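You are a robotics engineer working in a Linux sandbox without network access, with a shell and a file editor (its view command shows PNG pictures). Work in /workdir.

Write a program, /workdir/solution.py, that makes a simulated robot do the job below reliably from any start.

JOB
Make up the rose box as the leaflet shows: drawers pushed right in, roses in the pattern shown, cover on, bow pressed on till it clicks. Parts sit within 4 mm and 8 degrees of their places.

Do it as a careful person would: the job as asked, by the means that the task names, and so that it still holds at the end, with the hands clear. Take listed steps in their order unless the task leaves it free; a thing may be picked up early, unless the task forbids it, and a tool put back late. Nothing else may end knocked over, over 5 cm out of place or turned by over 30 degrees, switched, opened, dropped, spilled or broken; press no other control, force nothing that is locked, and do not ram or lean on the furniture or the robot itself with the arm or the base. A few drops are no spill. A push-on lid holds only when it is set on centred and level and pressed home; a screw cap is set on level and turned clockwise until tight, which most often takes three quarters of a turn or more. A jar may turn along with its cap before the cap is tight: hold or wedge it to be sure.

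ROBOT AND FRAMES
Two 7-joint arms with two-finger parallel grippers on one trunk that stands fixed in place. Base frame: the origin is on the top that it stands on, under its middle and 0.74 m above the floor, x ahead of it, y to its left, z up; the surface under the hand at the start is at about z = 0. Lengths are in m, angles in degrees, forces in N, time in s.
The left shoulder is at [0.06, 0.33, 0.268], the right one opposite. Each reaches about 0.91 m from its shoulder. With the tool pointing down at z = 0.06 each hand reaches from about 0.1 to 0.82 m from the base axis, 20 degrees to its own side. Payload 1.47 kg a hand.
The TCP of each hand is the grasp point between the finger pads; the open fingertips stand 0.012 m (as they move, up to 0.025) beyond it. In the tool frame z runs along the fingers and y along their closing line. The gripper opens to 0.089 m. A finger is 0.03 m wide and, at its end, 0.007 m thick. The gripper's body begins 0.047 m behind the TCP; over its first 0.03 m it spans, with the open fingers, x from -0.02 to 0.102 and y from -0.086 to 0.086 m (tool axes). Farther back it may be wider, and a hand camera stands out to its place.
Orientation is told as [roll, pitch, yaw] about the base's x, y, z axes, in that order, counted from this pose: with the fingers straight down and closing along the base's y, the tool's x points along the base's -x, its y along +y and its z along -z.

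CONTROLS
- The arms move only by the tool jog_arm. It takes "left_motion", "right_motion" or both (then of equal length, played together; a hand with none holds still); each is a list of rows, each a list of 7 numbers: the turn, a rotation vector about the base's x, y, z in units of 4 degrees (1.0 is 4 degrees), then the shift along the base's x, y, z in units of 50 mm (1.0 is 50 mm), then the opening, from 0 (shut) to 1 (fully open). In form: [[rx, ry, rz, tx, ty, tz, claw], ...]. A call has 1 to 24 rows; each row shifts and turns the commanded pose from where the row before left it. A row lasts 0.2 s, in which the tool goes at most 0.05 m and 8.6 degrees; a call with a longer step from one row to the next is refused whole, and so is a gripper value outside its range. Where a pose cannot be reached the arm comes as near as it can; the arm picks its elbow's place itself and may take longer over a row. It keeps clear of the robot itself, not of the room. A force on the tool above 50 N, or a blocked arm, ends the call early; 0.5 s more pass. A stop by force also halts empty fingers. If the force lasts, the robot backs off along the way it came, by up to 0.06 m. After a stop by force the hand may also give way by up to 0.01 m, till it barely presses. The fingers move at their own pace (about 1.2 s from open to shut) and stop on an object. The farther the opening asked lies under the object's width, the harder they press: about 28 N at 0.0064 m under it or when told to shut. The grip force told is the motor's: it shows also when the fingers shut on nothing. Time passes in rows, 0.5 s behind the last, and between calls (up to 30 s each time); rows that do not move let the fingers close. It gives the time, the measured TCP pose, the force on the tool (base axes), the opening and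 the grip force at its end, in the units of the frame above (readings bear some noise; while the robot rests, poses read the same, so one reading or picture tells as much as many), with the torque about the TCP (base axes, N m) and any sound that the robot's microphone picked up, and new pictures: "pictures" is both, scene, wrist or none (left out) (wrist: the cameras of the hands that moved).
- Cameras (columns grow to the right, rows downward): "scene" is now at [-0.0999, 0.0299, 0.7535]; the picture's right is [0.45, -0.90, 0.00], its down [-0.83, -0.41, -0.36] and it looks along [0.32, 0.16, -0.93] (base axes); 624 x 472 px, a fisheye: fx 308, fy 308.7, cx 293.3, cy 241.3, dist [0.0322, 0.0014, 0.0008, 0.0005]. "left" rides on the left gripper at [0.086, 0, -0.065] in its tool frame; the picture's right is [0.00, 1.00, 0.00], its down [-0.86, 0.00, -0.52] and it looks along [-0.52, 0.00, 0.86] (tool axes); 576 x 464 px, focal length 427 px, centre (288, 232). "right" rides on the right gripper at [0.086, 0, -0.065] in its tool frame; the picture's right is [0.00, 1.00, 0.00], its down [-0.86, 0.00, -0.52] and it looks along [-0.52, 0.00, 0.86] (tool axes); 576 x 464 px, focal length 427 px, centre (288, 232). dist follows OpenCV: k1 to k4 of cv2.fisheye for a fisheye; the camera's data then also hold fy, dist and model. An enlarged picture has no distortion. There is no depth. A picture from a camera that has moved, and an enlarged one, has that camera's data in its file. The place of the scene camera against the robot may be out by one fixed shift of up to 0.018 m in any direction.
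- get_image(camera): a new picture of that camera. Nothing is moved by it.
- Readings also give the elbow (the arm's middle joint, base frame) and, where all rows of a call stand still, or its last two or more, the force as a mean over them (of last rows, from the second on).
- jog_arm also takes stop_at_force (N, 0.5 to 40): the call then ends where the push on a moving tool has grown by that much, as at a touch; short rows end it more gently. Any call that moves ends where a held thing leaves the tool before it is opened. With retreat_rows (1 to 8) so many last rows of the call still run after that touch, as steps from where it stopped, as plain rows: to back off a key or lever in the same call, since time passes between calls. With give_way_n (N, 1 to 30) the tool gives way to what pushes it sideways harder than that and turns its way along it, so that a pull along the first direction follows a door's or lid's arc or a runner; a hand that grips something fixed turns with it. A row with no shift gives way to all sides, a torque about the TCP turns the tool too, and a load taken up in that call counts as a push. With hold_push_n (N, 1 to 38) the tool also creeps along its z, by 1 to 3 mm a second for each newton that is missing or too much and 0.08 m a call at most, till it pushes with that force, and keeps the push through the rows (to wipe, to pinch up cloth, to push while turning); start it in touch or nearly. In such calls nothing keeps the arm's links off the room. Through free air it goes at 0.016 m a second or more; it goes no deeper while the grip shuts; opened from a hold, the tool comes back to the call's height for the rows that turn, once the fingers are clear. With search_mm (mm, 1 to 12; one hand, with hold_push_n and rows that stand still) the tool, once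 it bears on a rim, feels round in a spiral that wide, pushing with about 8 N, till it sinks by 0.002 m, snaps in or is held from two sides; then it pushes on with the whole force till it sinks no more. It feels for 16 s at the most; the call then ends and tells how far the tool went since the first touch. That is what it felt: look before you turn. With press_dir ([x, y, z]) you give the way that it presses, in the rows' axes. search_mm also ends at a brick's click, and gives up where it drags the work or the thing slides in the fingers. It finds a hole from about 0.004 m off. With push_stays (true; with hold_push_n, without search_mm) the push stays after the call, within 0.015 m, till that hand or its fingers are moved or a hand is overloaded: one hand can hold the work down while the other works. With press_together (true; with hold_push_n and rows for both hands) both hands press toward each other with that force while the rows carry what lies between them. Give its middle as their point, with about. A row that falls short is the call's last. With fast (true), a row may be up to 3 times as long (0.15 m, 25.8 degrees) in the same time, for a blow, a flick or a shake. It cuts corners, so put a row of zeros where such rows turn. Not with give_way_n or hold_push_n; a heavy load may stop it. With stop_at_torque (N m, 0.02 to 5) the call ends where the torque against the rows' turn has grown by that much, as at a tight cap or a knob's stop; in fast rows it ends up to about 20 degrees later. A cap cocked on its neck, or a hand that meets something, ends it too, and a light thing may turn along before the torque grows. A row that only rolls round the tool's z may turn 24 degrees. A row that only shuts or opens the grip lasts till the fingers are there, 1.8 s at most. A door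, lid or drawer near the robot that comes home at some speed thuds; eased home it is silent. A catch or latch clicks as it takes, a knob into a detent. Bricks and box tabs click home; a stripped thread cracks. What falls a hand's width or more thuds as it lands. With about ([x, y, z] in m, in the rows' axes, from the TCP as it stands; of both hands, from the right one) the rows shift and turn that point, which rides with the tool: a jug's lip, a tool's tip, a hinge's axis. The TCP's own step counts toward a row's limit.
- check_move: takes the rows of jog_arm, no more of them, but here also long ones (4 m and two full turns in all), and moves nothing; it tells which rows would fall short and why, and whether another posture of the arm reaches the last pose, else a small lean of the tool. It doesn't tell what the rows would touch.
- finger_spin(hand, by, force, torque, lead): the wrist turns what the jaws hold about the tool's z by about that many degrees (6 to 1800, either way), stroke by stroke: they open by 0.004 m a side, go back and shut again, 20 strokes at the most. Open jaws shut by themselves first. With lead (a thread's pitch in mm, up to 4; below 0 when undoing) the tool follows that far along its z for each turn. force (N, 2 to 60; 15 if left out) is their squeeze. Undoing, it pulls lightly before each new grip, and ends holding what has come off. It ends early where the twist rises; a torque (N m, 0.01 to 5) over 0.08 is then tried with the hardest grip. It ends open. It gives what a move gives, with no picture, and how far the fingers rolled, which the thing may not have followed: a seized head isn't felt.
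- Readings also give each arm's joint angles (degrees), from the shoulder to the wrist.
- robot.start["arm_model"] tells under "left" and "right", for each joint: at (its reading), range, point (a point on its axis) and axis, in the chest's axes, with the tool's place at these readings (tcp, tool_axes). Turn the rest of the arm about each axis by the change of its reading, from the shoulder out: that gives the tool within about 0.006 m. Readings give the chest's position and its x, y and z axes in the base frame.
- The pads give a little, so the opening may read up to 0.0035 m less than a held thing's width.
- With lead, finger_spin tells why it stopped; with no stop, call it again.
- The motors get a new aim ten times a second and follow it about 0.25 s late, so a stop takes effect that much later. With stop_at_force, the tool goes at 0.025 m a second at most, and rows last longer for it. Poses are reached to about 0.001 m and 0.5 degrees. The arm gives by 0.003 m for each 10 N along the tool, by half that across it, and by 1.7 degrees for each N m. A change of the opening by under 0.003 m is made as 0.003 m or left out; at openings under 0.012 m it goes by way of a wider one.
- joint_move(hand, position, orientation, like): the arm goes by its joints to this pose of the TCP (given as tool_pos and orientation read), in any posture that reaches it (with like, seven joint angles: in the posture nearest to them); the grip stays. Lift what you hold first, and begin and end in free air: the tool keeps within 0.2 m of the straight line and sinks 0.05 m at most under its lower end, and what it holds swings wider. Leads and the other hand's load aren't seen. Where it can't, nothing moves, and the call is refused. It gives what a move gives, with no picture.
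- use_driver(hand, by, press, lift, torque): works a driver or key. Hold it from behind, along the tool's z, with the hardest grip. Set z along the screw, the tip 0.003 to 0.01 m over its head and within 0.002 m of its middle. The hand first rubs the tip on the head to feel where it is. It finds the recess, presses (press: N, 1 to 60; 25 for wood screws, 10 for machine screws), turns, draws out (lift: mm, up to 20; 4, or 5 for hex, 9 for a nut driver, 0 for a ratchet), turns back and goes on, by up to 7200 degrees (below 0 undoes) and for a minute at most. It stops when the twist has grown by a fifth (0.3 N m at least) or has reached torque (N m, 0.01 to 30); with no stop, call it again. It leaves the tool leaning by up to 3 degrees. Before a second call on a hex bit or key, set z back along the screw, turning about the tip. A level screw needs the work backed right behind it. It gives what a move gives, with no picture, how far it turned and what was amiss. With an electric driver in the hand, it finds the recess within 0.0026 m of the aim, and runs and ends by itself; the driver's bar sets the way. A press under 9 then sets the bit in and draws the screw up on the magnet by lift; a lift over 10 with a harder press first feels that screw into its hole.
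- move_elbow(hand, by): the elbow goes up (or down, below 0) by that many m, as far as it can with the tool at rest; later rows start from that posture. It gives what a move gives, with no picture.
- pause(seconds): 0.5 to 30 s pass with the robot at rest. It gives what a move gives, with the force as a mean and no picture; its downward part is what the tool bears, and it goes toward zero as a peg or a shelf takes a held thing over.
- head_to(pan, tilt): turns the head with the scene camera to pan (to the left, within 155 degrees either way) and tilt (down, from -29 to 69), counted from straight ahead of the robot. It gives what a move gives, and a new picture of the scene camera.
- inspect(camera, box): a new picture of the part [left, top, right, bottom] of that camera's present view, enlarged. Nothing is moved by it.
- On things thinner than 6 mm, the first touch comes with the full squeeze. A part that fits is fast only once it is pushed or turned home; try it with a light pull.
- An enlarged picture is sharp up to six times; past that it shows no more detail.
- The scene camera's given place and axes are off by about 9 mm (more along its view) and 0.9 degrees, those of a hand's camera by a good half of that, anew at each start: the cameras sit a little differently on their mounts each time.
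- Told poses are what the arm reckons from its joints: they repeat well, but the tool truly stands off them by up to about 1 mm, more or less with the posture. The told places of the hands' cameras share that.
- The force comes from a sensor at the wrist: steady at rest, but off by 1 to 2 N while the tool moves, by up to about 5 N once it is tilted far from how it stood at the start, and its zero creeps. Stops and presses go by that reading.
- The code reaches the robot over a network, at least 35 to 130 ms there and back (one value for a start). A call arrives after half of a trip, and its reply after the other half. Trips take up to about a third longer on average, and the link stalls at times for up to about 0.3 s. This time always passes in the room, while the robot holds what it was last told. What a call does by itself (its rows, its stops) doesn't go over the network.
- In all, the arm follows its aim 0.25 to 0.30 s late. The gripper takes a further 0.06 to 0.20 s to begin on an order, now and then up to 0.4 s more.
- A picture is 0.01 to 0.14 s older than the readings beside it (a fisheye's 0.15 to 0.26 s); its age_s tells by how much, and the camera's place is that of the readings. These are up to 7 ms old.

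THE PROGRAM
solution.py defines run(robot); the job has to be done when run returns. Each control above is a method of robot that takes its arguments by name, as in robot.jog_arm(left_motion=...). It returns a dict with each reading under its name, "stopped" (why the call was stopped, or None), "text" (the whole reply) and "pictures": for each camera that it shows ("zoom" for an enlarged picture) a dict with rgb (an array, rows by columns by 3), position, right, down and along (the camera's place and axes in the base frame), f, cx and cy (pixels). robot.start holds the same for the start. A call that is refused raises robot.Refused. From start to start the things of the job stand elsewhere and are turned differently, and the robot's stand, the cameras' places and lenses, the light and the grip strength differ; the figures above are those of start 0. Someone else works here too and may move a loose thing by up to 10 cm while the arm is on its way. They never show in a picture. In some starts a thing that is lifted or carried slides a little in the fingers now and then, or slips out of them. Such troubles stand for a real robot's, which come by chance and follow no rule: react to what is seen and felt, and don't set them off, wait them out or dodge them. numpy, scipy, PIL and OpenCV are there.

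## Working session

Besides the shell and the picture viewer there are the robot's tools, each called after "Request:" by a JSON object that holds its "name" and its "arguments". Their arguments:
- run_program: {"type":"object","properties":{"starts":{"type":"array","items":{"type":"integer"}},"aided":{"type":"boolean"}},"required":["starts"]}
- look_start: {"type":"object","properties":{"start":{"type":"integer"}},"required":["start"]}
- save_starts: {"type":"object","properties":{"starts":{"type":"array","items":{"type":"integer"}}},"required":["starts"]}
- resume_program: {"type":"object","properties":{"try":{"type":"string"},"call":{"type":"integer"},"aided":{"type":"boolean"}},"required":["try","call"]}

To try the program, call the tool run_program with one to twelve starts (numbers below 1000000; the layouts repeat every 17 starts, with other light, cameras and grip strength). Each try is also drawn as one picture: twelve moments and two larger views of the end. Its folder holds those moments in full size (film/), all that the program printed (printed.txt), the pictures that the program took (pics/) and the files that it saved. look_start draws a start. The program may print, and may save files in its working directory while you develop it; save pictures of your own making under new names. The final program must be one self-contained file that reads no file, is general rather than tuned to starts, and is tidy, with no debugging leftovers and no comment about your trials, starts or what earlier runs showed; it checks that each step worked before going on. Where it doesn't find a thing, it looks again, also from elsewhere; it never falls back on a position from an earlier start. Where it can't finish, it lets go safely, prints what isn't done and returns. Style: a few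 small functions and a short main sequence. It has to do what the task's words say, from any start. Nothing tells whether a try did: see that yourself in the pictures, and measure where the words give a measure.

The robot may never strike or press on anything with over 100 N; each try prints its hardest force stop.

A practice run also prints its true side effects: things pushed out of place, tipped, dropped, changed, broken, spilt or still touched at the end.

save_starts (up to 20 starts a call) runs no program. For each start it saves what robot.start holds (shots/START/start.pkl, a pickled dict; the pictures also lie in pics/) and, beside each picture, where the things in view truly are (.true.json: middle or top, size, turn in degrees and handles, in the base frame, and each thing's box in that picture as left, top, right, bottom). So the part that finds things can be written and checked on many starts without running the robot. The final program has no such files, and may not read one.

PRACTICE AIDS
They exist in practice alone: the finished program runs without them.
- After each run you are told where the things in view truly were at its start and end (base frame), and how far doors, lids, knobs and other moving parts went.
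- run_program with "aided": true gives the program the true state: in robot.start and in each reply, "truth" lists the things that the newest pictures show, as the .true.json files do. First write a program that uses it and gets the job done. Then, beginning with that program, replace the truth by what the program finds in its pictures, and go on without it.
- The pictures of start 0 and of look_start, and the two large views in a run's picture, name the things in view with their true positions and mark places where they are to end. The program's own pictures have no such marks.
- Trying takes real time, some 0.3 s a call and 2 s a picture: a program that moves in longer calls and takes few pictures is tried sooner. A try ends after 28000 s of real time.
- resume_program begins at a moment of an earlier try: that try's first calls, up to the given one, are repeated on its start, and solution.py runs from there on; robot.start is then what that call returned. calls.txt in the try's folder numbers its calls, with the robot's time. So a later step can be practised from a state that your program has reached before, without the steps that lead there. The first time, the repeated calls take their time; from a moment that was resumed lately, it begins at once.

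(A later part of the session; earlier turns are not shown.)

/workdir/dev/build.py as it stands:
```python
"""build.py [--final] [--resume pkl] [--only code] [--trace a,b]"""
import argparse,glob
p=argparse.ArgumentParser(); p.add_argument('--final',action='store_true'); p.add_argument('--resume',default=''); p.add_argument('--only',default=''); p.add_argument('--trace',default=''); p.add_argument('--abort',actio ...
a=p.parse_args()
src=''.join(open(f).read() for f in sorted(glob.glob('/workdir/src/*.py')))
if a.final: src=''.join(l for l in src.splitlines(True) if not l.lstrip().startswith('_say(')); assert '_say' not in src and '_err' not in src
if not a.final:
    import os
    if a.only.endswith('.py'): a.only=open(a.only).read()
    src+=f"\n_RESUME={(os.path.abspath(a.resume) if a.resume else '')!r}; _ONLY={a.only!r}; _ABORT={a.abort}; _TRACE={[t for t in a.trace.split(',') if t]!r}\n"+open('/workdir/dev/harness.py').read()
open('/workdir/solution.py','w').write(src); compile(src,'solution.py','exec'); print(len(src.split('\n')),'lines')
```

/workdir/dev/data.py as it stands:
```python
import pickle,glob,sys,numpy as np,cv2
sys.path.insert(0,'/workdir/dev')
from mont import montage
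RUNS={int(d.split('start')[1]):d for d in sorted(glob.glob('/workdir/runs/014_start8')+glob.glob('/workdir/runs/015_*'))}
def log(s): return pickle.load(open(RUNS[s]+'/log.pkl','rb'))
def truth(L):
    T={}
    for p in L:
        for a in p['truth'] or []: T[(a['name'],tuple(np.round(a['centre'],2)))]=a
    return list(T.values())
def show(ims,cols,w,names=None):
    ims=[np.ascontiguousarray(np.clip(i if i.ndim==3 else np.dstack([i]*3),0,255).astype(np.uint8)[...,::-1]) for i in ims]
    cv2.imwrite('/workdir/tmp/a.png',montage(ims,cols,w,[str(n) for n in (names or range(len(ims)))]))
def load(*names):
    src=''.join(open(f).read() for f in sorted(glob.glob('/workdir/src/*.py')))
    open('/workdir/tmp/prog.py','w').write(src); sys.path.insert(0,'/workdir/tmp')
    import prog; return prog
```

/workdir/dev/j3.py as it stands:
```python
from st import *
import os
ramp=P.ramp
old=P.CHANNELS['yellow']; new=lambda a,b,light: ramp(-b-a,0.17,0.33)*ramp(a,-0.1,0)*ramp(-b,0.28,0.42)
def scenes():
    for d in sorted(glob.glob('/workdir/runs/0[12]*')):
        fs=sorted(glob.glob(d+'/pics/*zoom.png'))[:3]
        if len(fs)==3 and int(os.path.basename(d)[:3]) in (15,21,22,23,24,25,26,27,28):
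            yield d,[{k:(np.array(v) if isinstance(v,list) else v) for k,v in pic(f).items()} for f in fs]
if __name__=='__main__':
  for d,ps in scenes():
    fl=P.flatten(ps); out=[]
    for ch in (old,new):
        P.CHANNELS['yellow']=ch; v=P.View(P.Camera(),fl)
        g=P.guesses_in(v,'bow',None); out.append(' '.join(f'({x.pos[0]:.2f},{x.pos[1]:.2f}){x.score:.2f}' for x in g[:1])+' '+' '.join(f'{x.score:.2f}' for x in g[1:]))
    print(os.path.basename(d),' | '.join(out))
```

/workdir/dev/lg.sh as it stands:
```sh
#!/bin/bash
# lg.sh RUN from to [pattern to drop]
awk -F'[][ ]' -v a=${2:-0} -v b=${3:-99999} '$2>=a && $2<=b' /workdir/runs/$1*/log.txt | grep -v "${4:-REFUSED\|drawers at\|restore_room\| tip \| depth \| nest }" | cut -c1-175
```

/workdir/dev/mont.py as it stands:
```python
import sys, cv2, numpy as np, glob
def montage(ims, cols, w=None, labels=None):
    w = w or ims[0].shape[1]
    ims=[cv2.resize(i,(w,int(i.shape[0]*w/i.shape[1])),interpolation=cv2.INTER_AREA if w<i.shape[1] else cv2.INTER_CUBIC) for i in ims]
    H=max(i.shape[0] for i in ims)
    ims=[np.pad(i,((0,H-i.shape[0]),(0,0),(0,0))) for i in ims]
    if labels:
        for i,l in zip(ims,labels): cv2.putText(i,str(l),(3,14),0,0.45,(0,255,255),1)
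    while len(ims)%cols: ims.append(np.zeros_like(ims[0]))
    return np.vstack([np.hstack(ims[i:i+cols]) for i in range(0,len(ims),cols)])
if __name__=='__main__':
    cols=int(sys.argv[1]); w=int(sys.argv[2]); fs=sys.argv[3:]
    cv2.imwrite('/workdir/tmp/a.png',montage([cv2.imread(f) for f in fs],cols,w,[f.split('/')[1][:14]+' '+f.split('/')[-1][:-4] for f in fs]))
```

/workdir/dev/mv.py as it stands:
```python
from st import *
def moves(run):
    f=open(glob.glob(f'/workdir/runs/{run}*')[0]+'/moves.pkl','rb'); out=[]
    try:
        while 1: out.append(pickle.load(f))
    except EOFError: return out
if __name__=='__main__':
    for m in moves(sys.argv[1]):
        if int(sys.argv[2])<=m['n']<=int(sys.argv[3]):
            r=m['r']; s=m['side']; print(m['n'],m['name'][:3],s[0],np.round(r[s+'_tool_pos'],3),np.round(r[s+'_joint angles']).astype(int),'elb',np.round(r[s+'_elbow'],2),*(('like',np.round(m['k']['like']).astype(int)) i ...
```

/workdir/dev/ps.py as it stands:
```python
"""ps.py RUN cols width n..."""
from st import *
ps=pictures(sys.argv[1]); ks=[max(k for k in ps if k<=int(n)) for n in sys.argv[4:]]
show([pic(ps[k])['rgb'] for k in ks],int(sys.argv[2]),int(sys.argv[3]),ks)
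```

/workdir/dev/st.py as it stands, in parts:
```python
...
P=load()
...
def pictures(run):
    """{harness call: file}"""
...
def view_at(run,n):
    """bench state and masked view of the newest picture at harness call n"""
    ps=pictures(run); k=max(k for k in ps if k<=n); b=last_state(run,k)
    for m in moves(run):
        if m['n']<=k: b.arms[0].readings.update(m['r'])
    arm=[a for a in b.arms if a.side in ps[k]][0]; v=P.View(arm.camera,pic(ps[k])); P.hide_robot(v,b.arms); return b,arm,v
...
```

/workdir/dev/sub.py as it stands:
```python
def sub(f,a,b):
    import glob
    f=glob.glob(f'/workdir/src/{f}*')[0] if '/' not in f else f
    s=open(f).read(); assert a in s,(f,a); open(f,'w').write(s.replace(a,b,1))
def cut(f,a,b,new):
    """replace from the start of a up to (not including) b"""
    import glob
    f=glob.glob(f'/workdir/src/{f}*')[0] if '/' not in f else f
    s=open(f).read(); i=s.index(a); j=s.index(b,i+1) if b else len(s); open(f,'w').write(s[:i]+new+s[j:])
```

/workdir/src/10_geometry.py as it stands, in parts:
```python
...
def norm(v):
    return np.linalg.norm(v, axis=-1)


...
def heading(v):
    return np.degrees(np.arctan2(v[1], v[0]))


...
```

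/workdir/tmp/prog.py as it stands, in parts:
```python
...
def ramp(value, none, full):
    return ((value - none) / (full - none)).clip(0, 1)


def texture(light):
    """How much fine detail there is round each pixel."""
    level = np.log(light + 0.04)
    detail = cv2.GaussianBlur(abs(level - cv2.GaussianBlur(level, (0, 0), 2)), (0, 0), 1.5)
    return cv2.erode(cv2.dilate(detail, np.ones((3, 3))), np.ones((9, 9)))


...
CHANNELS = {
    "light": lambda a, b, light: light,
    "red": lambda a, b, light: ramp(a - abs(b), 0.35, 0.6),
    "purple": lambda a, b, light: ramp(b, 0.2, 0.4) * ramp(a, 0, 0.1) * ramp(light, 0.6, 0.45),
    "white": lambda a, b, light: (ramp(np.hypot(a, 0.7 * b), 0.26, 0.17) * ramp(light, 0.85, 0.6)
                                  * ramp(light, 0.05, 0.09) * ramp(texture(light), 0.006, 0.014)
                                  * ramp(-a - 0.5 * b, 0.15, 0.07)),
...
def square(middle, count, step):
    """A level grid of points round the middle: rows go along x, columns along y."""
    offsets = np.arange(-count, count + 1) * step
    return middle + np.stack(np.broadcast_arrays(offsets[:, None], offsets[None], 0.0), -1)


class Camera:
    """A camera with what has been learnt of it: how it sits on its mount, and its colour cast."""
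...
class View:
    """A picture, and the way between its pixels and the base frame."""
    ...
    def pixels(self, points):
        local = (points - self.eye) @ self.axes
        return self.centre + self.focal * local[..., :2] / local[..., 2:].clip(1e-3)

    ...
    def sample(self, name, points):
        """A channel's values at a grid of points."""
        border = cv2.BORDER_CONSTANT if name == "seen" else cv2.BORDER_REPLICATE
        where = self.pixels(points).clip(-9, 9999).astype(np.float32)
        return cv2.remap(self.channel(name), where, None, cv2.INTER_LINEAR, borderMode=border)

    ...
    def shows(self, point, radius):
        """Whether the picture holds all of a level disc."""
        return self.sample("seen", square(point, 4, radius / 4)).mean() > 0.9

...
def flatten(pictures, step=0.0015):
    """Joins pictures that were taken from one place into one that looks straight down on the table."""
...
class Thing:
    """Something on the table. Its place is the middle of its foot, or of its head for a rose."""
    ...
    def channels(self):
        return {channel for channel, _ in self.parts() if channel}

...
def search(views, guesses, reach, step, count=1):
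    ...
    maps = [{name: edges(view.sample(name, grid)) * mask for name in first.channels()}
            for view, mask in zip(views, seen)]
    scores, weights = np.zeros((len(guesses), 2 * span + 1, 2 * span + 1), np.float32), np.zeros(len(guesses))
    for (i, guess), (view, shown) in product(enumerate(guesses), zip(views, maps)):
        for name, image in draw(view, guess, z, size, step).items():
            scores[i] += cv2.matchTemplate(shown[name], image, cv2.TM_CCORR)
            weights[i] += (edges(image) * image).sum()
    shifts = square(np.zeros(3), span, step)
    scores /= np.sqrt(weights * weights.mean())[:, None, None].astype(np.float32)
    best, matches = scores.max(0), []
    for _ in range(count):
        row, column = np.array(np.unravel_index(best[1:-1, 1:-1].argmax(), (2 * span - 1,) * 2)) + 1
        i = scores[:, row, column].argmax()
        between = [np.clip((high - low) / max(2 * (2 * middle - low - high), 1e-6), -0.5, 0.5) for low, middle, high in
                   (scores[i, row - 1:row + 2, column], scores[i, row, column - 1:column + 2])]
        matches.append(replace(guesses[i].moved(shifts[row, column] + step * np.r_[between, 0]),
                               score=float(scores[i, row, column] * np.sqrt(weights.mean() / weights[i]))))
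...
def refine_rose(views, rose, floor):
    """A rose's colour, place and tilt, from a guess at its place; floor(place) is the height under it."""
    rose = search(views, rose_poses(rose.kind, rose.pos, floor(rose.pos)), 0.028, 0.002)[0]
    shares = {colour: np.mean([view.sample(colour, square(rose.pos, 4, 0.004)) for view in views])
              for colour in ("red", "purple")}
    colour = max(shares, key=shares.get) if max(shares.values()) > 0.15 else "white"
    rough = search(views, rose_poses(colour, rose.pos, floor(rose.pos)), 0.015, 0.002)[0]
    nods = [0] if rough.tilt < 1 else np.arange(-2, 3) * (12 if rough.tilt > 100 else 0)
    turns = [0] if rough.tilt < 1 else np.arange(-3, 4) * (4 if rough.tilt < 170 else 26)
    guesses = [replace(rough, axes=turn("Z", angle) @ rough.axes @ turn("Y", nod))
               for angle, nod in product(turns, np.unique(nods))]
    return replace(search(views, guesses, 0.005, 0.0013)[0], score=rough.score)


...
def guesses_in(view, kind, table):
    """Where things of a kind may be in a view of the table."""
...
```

```bash
cd /workdir/dev && cat > j6.py <<'E'
from st import *
run='029_start9'; ps=pictures(run)
cases=[(567,(0.49,-0.03)),(569,(0.49,-0.03)),(572,(0.49,-0.03)),(594,(0.49,-0.03)),(596,(0.49,-0.03))]
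V=[]
for n in ps:
    if n>540 and 'left' in ps[n]+'' or n>540 and 'right' in ps[n]:
        xy=(0.52,0.162) if n<553 else (0.49,-0.03) if 565<n<598 else (0.394,0.047) if n>605 else None
        if xy:
            b,arm,v=view_at(run,n); p=np.array([*xy,0.019])
            if v.shows(p,0.035) and P.norm(v.eye-p)<0.34: V.append((n,v,p,b))
def go():
    out=[]
    for n,v,p,b in V[:12]:
        t=P.refine_rose([v],P.Thing('white',p),lambda p:0.0); out.append(t)
        print(f'{n}:{t.kind[0]}({t.pos[0]:.3f},{t.pos[1]:.3f}) d{P.heading(t.axes[:,2]):.0f} t{t.tilt:.0f} s{t.score:.2f}',end=' | ')
    print(); return out
go()
old=P.CHANNELS['white']; ramp=P.ramp
for name,ch in dict(nolight=lambda a,b,light:(ramp(np.hypot(a,0.7*b),0.26,0.17)*ramp(light,0.05,0.09)*ramp(P.texture(light),0.006,0.014)*ramp(-a-0.5*b,0.15,0.07)),).items():
    P.CHANNELS['white']=ch
    for n,v,p,b in V: v.channels.pop('white',None)
    print(name); out=go()
ims=[]
for (n,v,p,b),t in list(zip(V,out))[:12:2]:
    g=P.square(p,50,0.001); px=v.pixels(g).astype(np.float32)
    ims+=[cv2.remap(v.picture['rgb'],px,None,1),255*cv2.remap(old(*v.colour).astype(np.float32),px,None,1),255*v.sample('white',g)]
show(ims,9,130)
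E
python3 j6.py
```

```text
549:w(0.518,0.159) d-102 t168 s0.50 | 551:w(0.520,0.164) d26 t168 s0.65 | 567:w(0.493,-0.023) d52 t111 s0.42 | 569:w(0.489,-0.027) d52 t80 s0.51 | 572:w(0.489,-0.027) d52 t80 s0.45 | 590:w(0.489,-0.027) d52 t80 s0.52 | 592:w(0.489,-0.028) d52 t80 s0.46 | 594:w(0.489,-0.027) d52 t80 s0.45 | 596:w(0.489,-0.027) d52 t80 s0.48 | 621:w(0.395,0.046) d-20 t80 s0.50 | 623:w(0.395,0.046) d-20 t80 s0.69 | 643:w(0.394,0.047) d-20 t80 s0.55 | 
nolight
549:w(0.518,0.159) d-102 t168 s0.59 | 551:w(0.518,0.163) d26 t180 s0.79 | 567:w(0.489,-0.028) d52 t135 s0.48 | 569:w(0.489,-0.027) d52 t80 s0.59 | 572:w(0.489,-0.027) d52 t80 s0.52 | 590:w(0.489,-0.028) d52 t80 s0.60 | 592:w(0.489,-0.029) d52 t80 s0.60 | 594:w(0.489,-0.027) d52 t80 s0.51 | 596:w(0.489,-0.027) d52 t80 s0.56 | 621:w(0.395,0.046) d-20 t80 s0.71 | 623:w(0.395,0.046) d-20 t80 s0.78 | 643:w(0.394,0.047) d-20 t80 s0.74 | 
```

View /workdir/tmp/a.png

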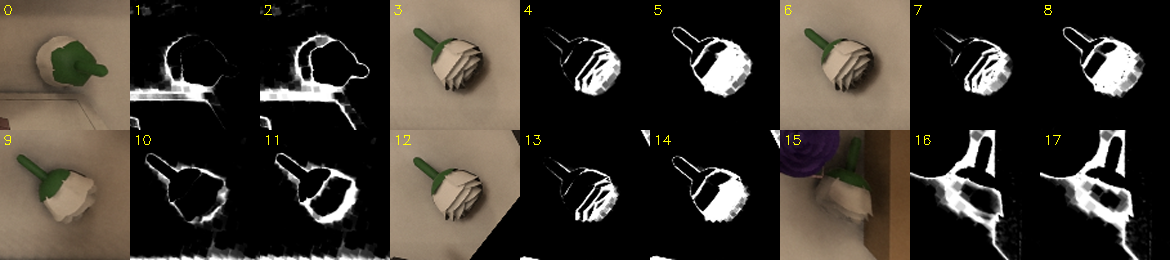

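```bash
cd /workdir && python3 - <<'E'
import json,glob,collections
for s in range(40):
    T={}
    for f in glob.glob(f'shots/{s}/pics/*.true.json')+glob.glob(f'shots/{s}/*.true.json'):
        d=json.load(open(f)); d=d if isinstance(d,list) else d.get('things',d.get('truth'))
        for a in d:
            if a['name']=='soap rose' and a.get('tilt',0)>3: T[tuple(round(x,2) for x in a['centre'][:2])]=(a['tilt'],a['centre'][2])
    if T: print(s,T)
E
grep -oh " t[0-9]* s[^>]*t[0-9]*>" runs/02*/surveys.txt | sed 's/ s.*t/ -> /' | sort | uniq -c | tr '\n' ';'
```

```text
5 {(0.35, 0.47): (5, 0.038)}
6 {(0.53, 0.24): (160, 0.034), (0.31, 0.4): (80, 0.016)}
8 {(0.42, 0.32): (80, 0.016)}
9 {(0.52, 0.17): (180, 0.031)}
10 {(0.28, 0.4): (80, 0.016)}
16 {(0.52, 0.19): (135, 0.031)}
      2  t147 -> 180>;      4  t156 -> 180>;      1  t168 -> 160>;     10  t168 -> 180>;      6  t180 -> 180>;     24  t80 -> 80>;
```

```bash
cd /workdir/dev && cat > j7.py <<'E'
from j3 import *
import data
old=P.CHANNELS['white']
mk=lambda k:(lambda a,b,light:(ramp(np.hypot(a,0.7*b),0.26,0.17)*ramp(light,0.05,0.09)*ramp(P.texture(light),0.006,0.014)*ramp(-a-0.5*b,0.15,0.07)*(k+(1-k)*ramp(light,0.85,0.6))))
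for d,ps in scenes():
    if '015' not in d: continue
    s=int(d.split('start')[1]); T=[np.array(a['centre']) for a in data.truth(data.log(s)) if a['name']=='soap rose']
    fl=P.flatten(ps); out=[]
    for k in (0,0.6,1):
        P.CHANNELS['white']=mk(k); v=P.View(P.Camera(),fl)
        g=P.guesses_in(v,'white',None); out.append(' '.join(f'{x.score*100:.0f}'+('*' if min(P.norm((t-x.pos)[:2]) for t in T)<0.035 else '') for x in g))
    print(s,' | '.join(out))
E
python3 j7.py
```

```text
0 74* 71* 69 66* 40 47 38 | 74* 71* 66* 66 47 41 43 | 74* 71* 66* 63 53 51 49
1 68* 67* 66* 65* 49 49 40 | 68* 65* 61* 60* 49 39 39 | 68* 65* 58* 56 55 54* 50
10 79* 72* 71* 69* 48 47 38 | 79* 72* 71* 65* 49 39 46 | 79* 72* 71* 63* 57 55 47
12 87* 69* 63* 60* 50 41 38 | 78* 66* 63* 60* 49 39 39 | 73* 64* 63* 60* 57 56 52
13 75* 66* 66* 64* 54 39 39 | 75* 66* 64* 58* 51 45 47 | 76* 67* 64* 56 53 52* 47
15 64 51 60 43 51* 50 40 | 64 51 60 46 51* 50 40 | 64 52 60 48 56 53 53
16 75* 59* 69* 67* 63* 40 37 | 75* 60* 68* 67* 63* 41 48 | 75* 61* 68* 67* 63* 54 50
4 70 64 50 44 44 43 47 | 70 64 50 47 45 50 39 | 70 64 49 48 46 51 50
5 55 60* 59* 58 47 47 51 | 56 60* 59* 58 48 48 52 | 57 60* 49 59* 58 58 48
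6 66 66* 66 64* 60* 51 38 | 66 66* 64* 63 60* 49 39 | 67 66* 64* 60 60* 47 40
7 53 52 48 57 56* 53 51 | 55 53 50 57 56* 43 49* | 56 53 51 57 56* 54 52
9 61* 70* 67* 64* 54 40 39 | 62* 70* 67* 64* 44* 50 48 | 69* 70* 67* 64* 55 45* 53
```

```bash
cd /workdir && cat > dev/ed.py <<'E'
from sub import *
sub('15','''ramp(np.hypot(a, 0.7 * b), 0.26, 0.17) * ramp(light, 0.85, 0.6)
''','''ramp(np.hypot(a, 0.7 * b), 0.26, 0.17) * ramp(light, 1.2, 0.6).clip(0.6)
''')
sub('15','ramp(light, 1.2, 0.6).clip(0.6)','(0.6 + 0.4 * ramp(light, 0.85, 0.6))')
sub('16','''    scores /= np.sqrt(weights * weights.mean())[:, None, None].astype(np.float32)''','''    odds = np.array([0.85 if 100 < guess.tilt < 170 else 1 for guess in guesses])  # a rose seldom rests on its rim
    scores *= (odds / np.sqrt(weights * weights.mean()))[:, None, None].astype(np.float32)''')
sub('16','''    nods = [0] if rough.tilt < 1 else np.arange(-2, 3) * (12 if rough.tilt > 100 else 0)''','''    nods = [0] if rough.tilt < 1 else [0, 11] if rough.tilt < 100 else range(-24, 25, 12)''')
sub('16','product(turns, np.unique(nods))','product(turns, nods)')
E
cd dev && python3 ed.py && sed -i '/^old=/,$d' j6.py && python3 j6.py && cd .. && python3 dev/build.py --abort
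```

```text
549:w(0.518,0.161) d26 t180 s0.56 | 551:w(0.518,0.163) d26 t180 s0.73 | 567:w(0.489,-0.027) d52 t80 s0.49 | 569:w(0.489,-0.027) d52 t80 s0.55 | 572:w(0.489,-0.027) d52 t80 s0.49 | 590:w(0.489,-0.027) d52 t80 s0.57 | 592:w(0.489,-0.028) d52 t80 s0.54 | 594:w(0.489,-0.027) d52 t80 s0.49 | 596:w(0.489,-0.027) d52 t80 s0.53 | 621:w(0.395,0.046) d-20 t80 s0.62 | 623:w(0.395,0.046) d-20 t80 s0.74 | 643:w(0.394,0.047) d-20 t80 s0.66 | 
2132 lines
```

Request:
{"name": "run_program", "arguments": {"starts": [4,6,7,8], "aided": true}}

```text
start 4: the program ran to its end; ended at 519 s after 290 calls; force stops 0; side effects: none; picture: runs/030_start4/film.png
truly, at the start (base frame, m): rose box middle [0.319, 0.126, 0.037], turned -98.0 degrees; soap drawer middle [0.459, 0.078, 0.015], turned 178.0 degrees; soap drawer middle [0.517, -0.13, 0.015], turned 159.0 degrees; soap rose middle [0.464, 0.407, 0.038], turned -91.0 degrees; soap rose middle [0.464, 0.349, 0.038], turned -91.0 degrees; soap rose middle [0.463, 0.291, 0.038], turned -91.0 degrees; soap rose middle [0.472, 0.472, 0.031], turned -3.0 degrees; soap rose middle [0.406, 0.35, 0.038], turned -91.0 degrees; soap rose middle [0.405, 0.292, 0.038], turned -91.0 degrees; soap rose middle [0.346, 0.474, 0.031], turned 82.0 degrees; soap rose middle [0.348, 0.35, 0.038], turned -91.0 degrees; soap rose middle [0.347, 0.292, 0.038], turned -91.0 degrees; soap rose middle [0.153, 0.176, 0.031], turned -2.0 degrees; clear cover middle [0.309, -0.101, 0.037], turned -5.0 degrees; dotted bow middle [0.48, 0.215, 0.015], turned -90.0 degrees; rose carrier middle [0.377, 0.35, 0.017], turned -91.0 degrees
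truly, at the end (base frame, m): rose box middle [0.452, 0.116, 0.037], turned -102.0 degrees; soap drawer middle [0.609, -0.182, 0.015], turned 179.0 degrees; soap drawer middle [0.517, -0.13, 0.015], turned 159.0 degrees; soap rose middle [0.464, 0.407, 0.038], turned -91.0 degrees; soap rose middle [0.464, 0.349, 0.038], turned -91.0 degrees; soap rose middle [0.463, 0.291, 0.038], turned -91.0 degrees; soap rose middle [0.472, 0.472, 0.031], turned -3.0 degrees; soap rose middle [0.406, 0.35, 0.038], turned -91.0 degrees; soap rose middle [0.405, 0.292, 0.038], turned -91.0 degrees; soap rose middle [0.346, 0.474, 0.031], turned 82.0 degrees; soap rose middle [0.348, 0.35, 0.038], turned -91.0 degrees; soap rose middle [0.347, 0.292, 0.038], turned -91.0 degrees; soap rose middle [0.168, 0.36, 0.031], turned -172.0 degrees; soap rose middle [0.153, 0.176, 0.031], turned -2.0 degrees; clear cover middle [0.309, -0.101, 0.037], turned -5.0 degrees; dotted bow middle [0.112, 0.091, 0.015], turned 6.0 degrees
Looking again: there is no way to put the drawer down.
Looking again: a drawer has missed its slot.
Looking again: the box is not where it was.
Looking again: the box is not where it was.
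Looking again: the box is not where it was.
Not done: drawers, back row, middle row, front row, cover, bow.
[290] END real 481s cpu 87s

start 6: the program ran to its end; ended at 1056 s after 590 calls; force stops 0; side effects: rb drawer0 broken; picture: runs/030_start6/film.png
truly, at the start (base frame, m): rose box middle [0.256, -0.053, 0.037], turned -93.0 degrees; soap drawer middle [0.43, -0.129, 0.015], turned -170.0 degrees; soap drawer middle [0.607, -0.296, 0.015], turned 141.0 degrees; soap rose middle [0.529, 0.236, 0.034], turned 149.0 degrees; soap rose middle [0.436, 0.163, 0.038], turned -87.0 degrees; soap rose middle [0.439, 0.105, 0.038], turned -87.0 degrees; soap rose middle [0.482, 0.311, 0.031], turned -17.0 degrees; soap rose middle [0.378, 0.16, 0.038], turned -87.0 degrees; soap rose middle [0.381, 0.103, 0.038], turned -87.0 degrees; soap rose middle [0.308, 0.4, 0.016], turned 3.0 degrees; soap rose middle [0.32, 0.158, 0.038], turned -87.0 degrees; soap rose middle [0.323, 0.1, 0.038], turned -87.0 degrees; soap rose middle [0.117, 0.226, 0.031], turned 178.0 degrees; soap rose middle [0.262, 0.155, 0.038], turned -87.0 degrees; soap rose middle [0.265, 0.097, 0.038], turned -87.0 degrees; clear cover middle [0.291, -0.309, 0.037], turned -1.0 degrees
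truly, at the end (base frame, m): rose box middle [0.26, -0.053, 0.037], turned -94.0 degrees; soap drawer middle [0.225, -0.001, 0.019], turned -94.0 degrees; soap drawer middle [0.219, -0.099, 0.019], turned -94.0 degrees; soap rose middle [0.536, 0.234, 0.031], turned 150.0 degrees; soap rose middle [0.436, 0.163, 0.038], turned -88.0 degrees; soap rose middle [0.438, 0.105, 0.038], turned -88.0 degrees; soap rose middle [0.305, -0.131, 0.078], turned -19.0 degrees; soap rose middle [0.256, -0.128, 0.078], turned -106.0 degrees; soap rose middle [0.38, 0.103, 0.038], turned -88.0 degrees; soap rose middle [0.314, 0.019, 0.078], turned -7.0 degrees; soap rose middle [0.265, 0.021, 0.078], turned -61.0 degrees; soap rose middle [0.261, -0.028, 0.078], turned -29.0 degrees; soap rose middle [0.2, 0.293, 0.031], turned 79.0 degrees; soap rose middle [0.311, -0.031, 0.078], turned -107.0 degrees; soap rose middle [0.308, -0.081, 0.078], turned -89.0 degrees; clear cover middle [0.291, -0.309, 0.037], turned -1.0 degrees
Looking again: a drawer is not where it was.
Looking again: the fingers met something above a red rose.
Looking again: a red rose had to be pushed to where it can be taken.
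Looking again: there is no way to a red rose.
Looking again: the fingers met something above a red rose.
Looking again: the fingers met something above a red rose.
Not done: middle row, front row, cover, bow.
[590] END real 866s cpu 172s

start 7: the program ran to its end; ended at 594 s after 317 calls; force stops 0; side effects: tb holder was pushed out of place; picture: runs/030_start7/film.png
truly, at the start (base frame, m): rose box middle [0.296, 0.344, 0.037], turned 11.0 degrees; soap drawer middle [0.486, 0.244, 0.015], turned 170.0 degrees; soap drawer middle [0.426, 0.084, 0.015], turned -174.0 degrees; soap rose middle [0.422, 0.611, 0.038], turned -90.0 degrees; soap rose middle [0.422, 0.553, 0.038], turned -90.0 degrees; soap rose middle [0.422, 0.495, 0.038], turned -90.0 degrees; soap rose middle [0.364, 0.553, 0.038], turned -90.0 degrees; soap rose middle [0.364, 0.495, 0.038], turned -90.0 degrees; soap rose middle [0.306, 0.611, 0.038], turned -90.0 degrees; soap rose middle [0.306, 0.553, 0.038], turned -90.0 degrees; soap rose middle [0.306, 0.495, 0.038], turned -90.0 degrees; soap rose middle [0.272, 0.693, 0.031], turned 118.0 degrees; clear cover middle [0.225, 0.108, 0.037], turned -9.0 degrees; dotted bow middle [0.475, 0.384, 0.015], turned -105.0 degrees; rose tester bottle middle [0.361, -0.046, 0.037], turned -90.0 degrees; lilac tester bottle middle [0.315, -0.046, 0.037], turned -90.0 degrees
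truly, at the end (base frame, m): rose box middle [0.286, 0.378, 0.037], turned 11.0 degrees; soap drawer middle [0.342, 0.351, 0.019], turned 11.0 degrees; soap drawer middle [0.245, 0.333, 0.019], turned 11.0 degrees; soap rose middle [0.422, 0.616, 0.038], turned -89.0 degrees; soap rose middle [0.423, 0.558, 0.038], turned -89.0 degrees; soap rose middle [0.423, 0.5, 0.038], turned -89.0 degrees; soap rose middle [0.417, 0.69, 0.031], turned 8.0 degrees; soap rose middle [0.365, 0.557, 0.038], turned -89.0 degrees; soap rose middle [0.366, 0.499, 0.038], turned -89.0 degrees; soap rose middle [0.306, 0.614, 0.038], turned -89.0 degrees; soap rose middle [0.307, 0.556, 0.038], turned -89.0 degrees; soap rose middle [0.308, 0.498, 0.038], turned -89.0 degrees; soap rose middle [0.272, 0.693, 0.031], turned 118.0 degrees; clear cover middle [0.11, 0.15, 0.037], turned 0.0 degrees; dotted bow middle [0.475, 0.384, 0.015], turned -105.0 degrees; blotter cup middle [0.435, -0.56, 0.045], turned -90.0 degrees
Looking again: no red rose is to be seen.
Looking again: no red rose is to be seen.
Looking again: no red rose is to be seen.
Looking again: no red rose is to be seen.
Looking again: no red rose is to be seen.
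Not done: back row, middle row, front row, cover, bow.
[317] END real 437s cpu 68s

start 8: the program ran to its end; ended at 626 s after 360 calls; force stops 0; side effects: rb cover is still touched; picture: runs/030_start8/film.png
truly, at the start (base frame, m): rose box middle [0.278, 0.307, 0.037], turned 7.0 degrees; soap drawer middle [0.419, 0.111, 0.015], turned 175.0 degrees; soap drawer middle [0.498, 0.081, 0.015], turned -180.0 degrees; soap rose middle [0.493, 0.61, 0.031], turned 123.0 degrees; soap rose middle [0.422, 0.553, 0.038], turned -90.0 degrees; soap rose middle [0.422, 0.318, 0.016], turned 118.0 degrees; soap rose middle [0.364, 0.611, 0.038], turned -90.0 degrees; soap rose middle [0.364, 0.553, 0.038], turned -90.0 degrees; soap rose middle [0.364, 0.495, 0.038], turned -90.0 degrees; soap rose middle [0.281, 0.713, 0.031], turned 172.0 degrees; soap rose middle [0.306, 0.553, 0.038], turned -90.0 degrees; soap rose middle [0.306, 0.495, 0.038], turned -90.0 degrees; soap rose middle [0.248, 0.553, 0.038], turned -90.0 degrees; clear cover middle [0.242, 0.102, 0.037], turned -5.0 degrees; dotted bow middle [0.467, 0.305, 0.015], turned 161.0 degrees; rose tester bottle middle [0.361, -0.046, 0.037], turned -90.0 degrees
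truly, at the end (base frame, m): rose box middle [0.242, 0.235, 0.037], turned -3.0 degrees; soap drawer middle [0.29, 0.195, 0.019], turned -3.0 degrees; soap drawer middle [0.435, 0.136, 0.015], turned 135.0 degrees; soap rose middle [0.493, 0.61, 0.031], turned 123.0 degrees; soap rose middle [0.422, 0.553, 0.038], turned -90.0 degrees; soap rose middle [0.422, 0.318, 0.016], turned 118.0 degrees; soap rose middle [0.364, 0.611, 0.038], turned -90.0 degrees; soap rose middle [0.364, 0.553, 0.038], turned -94.0 degrees; soap rose middle [0.364, 0.495, 0.038], turned -90.0 degrees; soap rose middle [0.281, 0.713, 0.031], turned 172.0 degrees; soap rose middle [0.306, 0.552, 0.038], turned -88.0 degrees; clear cover middle [0.166, 0.726, 0.365], turned -94.0 degrees; dotted bow middle [0.467, 0.305, 0.015], turned 161.0 degrees; blotter cup middle [0.435, -0.56, 0.045], turned -90.0 degrees; leaflet middle [0.653, -0.435, 0.133], turned -90.0 degrees; tester cap middle [0.4, -0.341, 0.016], turned -90.0 degrees
Looking again: there is no way to put the cover down.
Looking again: a part does not go to its seat.
Looking again: there is no room for the drawers to go in.
Looking again: there is no room for the drawers to go in.
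Looking again: there is no room for the drawers to go in.
Looking again: there is no room for the drawers to go in.
While leaving: the place for the cover is not free.
Not done: drawers, back row, middle row, front row, cover, bow.
[360] END real 648s cpu 116s
```

```bash
cd /workdir && D="REFUSED\|drawers at\|restore_room\| tip \| depth \| nest \|== \|planted"; dev/lg.sh 030_start6 0 260 "$D" | cut -c1-150; echo; dev/lg.sh 030_start4 0 230 "$D" | cut -c1-150
```

```text
[72 127s] surveyed walls [0.71, 0.48] missing {} real 102s
[72 127s] room 5.5 [0.075 0.    0.   ] [drawer(0.431,-0.135,0.000 y-169 s0.59)<-0.4,0.2 0.6> bow(0.421,0.010,0.000 y0 s0.84)] right 6
[72 127s] set aside drawer(0.431,-0.135,0.000 y-169 s0.59)<-0.4,0.2 0.6> right [ 0.49 -0.11  0.  ] 1.8 None
[77 152s] hover drawer(0.432,-0.136,0.000 y-169 s0.67)<0.5,-0.6 0.6> [ 0.0002 -0.0001  0.    ] 0.53
[81 158s]    text: heard: crack
[86 171s] set aside bow(0.421,0.010,0.000 y0 s0.84) left [0.49 0.01 0.  ] 1.3 1.0
[91 179s] hover bow(0.422,0.011,0.000 y0 s0.89) [ 0.0001 -0.0001  0.    ] 0.91
[113 214s] plan drawer(0.490,-0.110,0.000 y0 s0.00)<0.0,-0.5 0.0> right 12 1.8 180
[119 219s] hover drawer(0.491,-0.110,0.000 y1 s0.65)<0.9,-0.5 0.6> [-0.0015 -0.0002  0.    ] 0.39
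[126 230s] check_box 0.0018 0.27
[136 248s] drawer out 0.0425 -0.0003
[146 266s] drawer out -0.0006 -0.0003
[146 266s] plan drawer(0.601,-0.301,0.000 y141 s0.61)<-1.5,0.5 0.2> right 13 2.7 180
[152 271s] hover drawer(0.602,-0.302,0.000 y141 s0.68)<-1.0,-1.0 -0.4> [-0.0198  0.0198  0.    ] 0.04
[152 271s] TROUBLE a drawer is not where it was | hover:1439 < take:1444 < fetch:1950
[181 317s] surveyed walls [0.71, 0.48] missing {} real 248s
[181 317s] room 0.9 [0. 0. 0.] [] right 1
[181 317s] plan drawer(0.542,-0.243,0.000 y144 s0.62)<-1.1,0.2 0.2> right 13 3.0 180
[188 338s] hover drawer(0.543,-0.244,0.000 y144 s0.69)<-0.1,-0.8 0.2> [-0.0004 -0.0006  0.    ] 0.53
[195 349s] check_box 0.0009 0.31
[205 367s] drawer out 0.0426 -0.0011
[216 390s] drawer out 0.0001 -0.0026
[239 424s] plan red(0.306,0.386,0.019 y-92 t80 s0.67)<-1.9,1.0 t80> left 0 3.3 150
[244 435s] hover red(0.305,0.386,0.019 y-92 t80 s0.69)<-2.2,0.1 t80> [-0.     -0.0007  0.    ] 0.81
[257 455s] plan red(0.481,0.312,0.046 y0 s0.91)<-1.2,0.7 t0> left 3 1.3 180

[59 107s] surveyed walls [0.71, 0.66] missing {} real 88s
[59 107s] room 5.2 [0.075 0.    0.   ] [drawer(0.458,0.072,0.000 y178 s0.62)<-0.7,0.7 -0.4> bow(0.479,0.216,0.000 y0 s0.71)<-1.1,1.1>] right 8
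[59 107s] set aside drawer(0.458,0.072,0.000 y178 s0.62)<-0.7,0.7 -0.4> left [ 0.13 -0.11  0.  ] 3.7 None
[63 125s] hover drawer(0.459,0.071,0.000 y178 s0.64)<-0.2,-0.5 0.2> [ 0.0003 -0.      0.    ] 0.5
[73 137s] TROUBLE there is no way to put the drawer down | put_down:1469 < set_aside:1512 < make_room:1895
[107 194s] surveyed walls [0.71, 0.66] missing {'red': 3} real 173s
[107 194s] room 3.6 [0.075 0.    0.   ] [bow(0.481,0.216,0.000 y0 s0.83)<1.1,1.2>] right 4
[107 194s] set aside bow(0.481,0.216,0.000 y0 s0.83)<1.1,1.2> right [0.11 0.09 0.  ] 2.5 2.7
[111 208s] hover bow(0.483,0.217,0.000 y0 s0.94)<3.5,1.9> [-0.     -0.0003  0.    ] 0.92
[137 254s] check_box 0.003 0.77
[147 273s] drawer out 0.1016 0.0136
[147 273s] TROUBLE a drawer has missed its slot | note_drawer:1616 < fit_drawer:1638 < fit:1927 < <genexpr>:1966
[190 334s] surveyed walls [0.71, 0.66] missing {} real 300s
[190 334s] room -0.3 [0. 0. 0.] [] right 1
[190 334s] plan drawer(0.330,0.185,0.000 y-96 s0.67)<0.2,0.3 1.6> right 12 2.4 180
[198 354s] hover drawer(0.332,0.186,0.000 y-96 s0.62)<2.1,2.1 1.6> [-0.      0.0013  0.    ] 0.55
[205 363s] check_box 0.0061 0.21
[205 363s] TROUBLE the box is not where it was | check_box:1603 < fit_drawer:1621 < fit:1927 < fetch:1950
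```

```bash
cd /workdir && python3 dev/mv.py 030_start6 78 85 | cut -c1-140; dev/lg.sh 030_start4 64 74 xx | cut -c1-100; python3 dev/mv.py 030_start4 118 146 | cut -c1-140; python3 dev/ps.py 030_start4 4 330 120 127 134 137 147 205 | head; grep -i "broken\|crack" -r runs/0[0-3]*/log.txt | head
```

```text
78 jog r [ 0.425 -0.103  0.073] [ -8  10  39 136 -11  37 120] elb [ 0.15 -0.31  0.55] [-0.2  0.1  0.1] 0.071 
79 jog r [ 0.426 -0.105  0.033] [ -4  17  35 137 -19  31 126] elb [ 0.19 -0.31  0.54] [-0.1  0.1  0.2] 0.071 
80 jog r [ 0.426 -0.104  0.033] [ -4  17  35 137 -19  31 126] elb [ 0.19 -0.31  0.54] [-0.2  0.3  2. ] 0.0526 
81 jog r [ 0.425 -0.104  0.082] [ -7   8  39 136  -9  38 118] elb [ 0.14 -0.31  0.55] [-0.1  0.1 -0.6] 0.0511 
82 jog r [ 0.426 -0.104  0.123] [ -8   2  40 134  -2  45 113] elb [ 0.11 -0.3   0.56] [-0.1  0.1 -0.6] 0.0511 
83 joi r [ 0.489 -0.143  0.123] [ -6   9  31 126  -6  46 -62] elb [ 0.15 -0.31  0.55] like [ -5   9  29 126  -6  46 -62] 
84 jog r [ 0.49  -0.143  0.034] [ -3  21  26 128 -16  34 -55] elb [ 0.21 -0.31  0.52] [-0.2  0.  -0.4] 0.0511 STOP
85 jog r [ 0.49  -0.142  0.033] [ -3  21  26 128 -16  34 -55] elb [ 0.21 -0.31  0.52] [-0.1 -0.1  0.4] 0.0718 
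[69 134s] REFUSED joint_move left [ 0.13 -0.14  0.12] [ 48.  11.  35. 124.  -9.  47.  -2.] it found 
[70 134s] REFUSED joint_move left [ 0.13 -0.14  0.12] [ 67.  10.  14. 124.  -3.  47.  -6.] it found 
[72 137s] REFUSED joint_move left [ 0.13 -0.14  0.12] [ 29.  16.  54. 124. -17.  48.   4.] it found 
[73 137s] REFUSED joint_move left [ 0.13 -0.14  0.12] [ 19.  21.  65. 123. -25.  51.  10.] it found 
[73 137s] TROUBLE there is no way to put the drawer down | put_down:1469 < set_aside:1512 < make_roo
118 joi r [0.11  0.09  0.117] [ -3  16  88 135 -22  46 100] elb [ 0.14 -0.28  0.55] like [ -3  18  88 135 -25  47 102] 
119 jog r [0.11  0.091 0.038] [ 21  24  60 137 -37  36 110] elb [ 0.18 -0.24  0.52] [-0.1 -1.2  5.1] 0.0177 STOP
120 jog r [0.111 0.091 0.038] [ 21  24  60 137 -37  36 110] elb [ 0.18 -0.24  0.52] [ 0.  -0.2  0.2] 0.0449 
121 jog r [0.11  0.09  0.127] [ -8  14  92 135 -18  47  97] elb [ 0.13 -0.29  0.55] [ 0.  -0.2 -0.1] 0.0449 
122 joi r [0.285 0.126 0.226] [  1   9  76 119 -44  60  99] elb [ 0.12 -0.28  0.56] like [  0  10  77 119 -44  60 100] 
124 joi r [0.32  0.127 0.177] [  5  26  63 108 -26  62  78] elb [ 0.2  -0.27  0.52] like [  6  25  62 108 -25  62  78] 
125 jog r [0.32  0.127 0.177] [  5  26  63 108 -26  62  78] elb [ 0.2  -0.27  0.52] [-0.5 -0.4 -0.1] 0.0887 
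126 jog r [0.32  0.127 0.106] [ 11  32  56 112 -32  54  82] elb [ 0.23 -0.25  0.5 ] [-0.4 -0.3  0.1] 0.0887 
127 jog r [0.32  0.127 0.087] [ 12  33  53 112 -34  52  84] elb [ 0.23 -0.25  0.5 ] [-0.1 -0.4  0.8] 0.0887 STOP
128 jog r [0.321 0.128 0.087] [ 12  33  53 112 -34  52  84] elb [ 0.23 -0.25  0.5 ] [-0.2  0.4  1. ] 0.0887 STOP
129 jog r [0.321 0.129 0.086] [ 13  33  53 112 -34  52  84] elb [ 0.23 -0.25  0.5 ] [-0.6 -2.4  9.8] 0.0891 
130 jog r [0.398 0.128 0.086] [ 13  39  48 101 -35  56  76] elb [ 0.26 -0.24  0.47] [-2.2 -0.5 10. ] 0.0898 
131 jog r [0.398 0.125 0.17 ] [ 11  32  52  97 -27  65  71] elb [ 0.23 -0.26  0.5 ] [ 0.  -0.4 -0.3] 0.0887 
132 jog r [0.398 0.129 0.176] [ 12  32  52  96 -27  66  71] elb [ 0.23 -0.25  0.5 ] [ 0.  -0.3 -0.1] 0.0887 
133 joi r [0.359 0.125 0.226] [ 28   8  40 115 -41  54  90] elb [ 0.12 -0.26  0.55] like [ 27   9  41 114 -41  54  90] 
135 joi r [ 0.415 -0.535  0.41 ] [ -22  -11   -7   99   -1   92 -134] elb [ 0.05 -0.33  0.57] like [ -23  -11   -6   99   -1   92 -134] 
136 joi l [0.386 0.178 0.291] [  61  -27  -30  129  -14   76 -148] elb [0.04 0.43 0.55] like [  63  -28  -31  129  -14   76 -148] 
138 jog l [0.232 0.196 0.115] [  55  -49  -21  174  -20   55 -134] elb [-0.03  0.5   0.5 ] [-0.2 -0.4 -1.3] 0.0575 
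139 jog l [0.233 0.196 0.038] [  55  -28  -26  178  -24   29 -134] elb [0.02 0.42 0.55] [-0.2 -0.3 -0.9] 0.0575 STOP
140 jog l [0.233 0.196 0.036] [  55  -27  -26  178  -24   29 -134] elb [0.03 0.42 0.55] [-0.3 -0.2 -1.1] 0.0571 STOP
141 jog l [0.233 0.196 0.041] [  54  -29  -25  178  -25   30 -133] elb [0.02 0.42 0.55] [ 0.  -0.2 -1. ] 0.0571 
142 jog l [0.298 0.189 0.041] [  59  -15  -33  168  -18   26 -143] elb [0.07 0.37 0.56] [-2.4 -0.4 -0.4] 0.0571 
143 jog l [0.299 0.189 0.041] [  59  -15  -34  167  -18   26 -144] elb [0.07 0.37 0.56] [-0.2 -0.5 -0.2] 0.0666 
144 jog l [0.298 0.188 0.151] [  56  -37  -26  160  -18   56 -141] elb [0.   0.46 0.53] [-0.3 -0.2 -0.5] 0.0666 
145 jog l [0.298 0.188 0.151] [  56  -37  -26  160  -18   56 -141] elb [0.   0.46 0.53] [-0.3 -0.3 -0.3] 0.0887 
146 joi l [0.432 0.126 0.225] [  24   13   -2  100   11   94 -160] elb [0.17 0.28 0.54] like [  25   13   -3  100   11   94 -160] 
runs/030_start6/log.txt:[81 158s]    text: heard: crack
```

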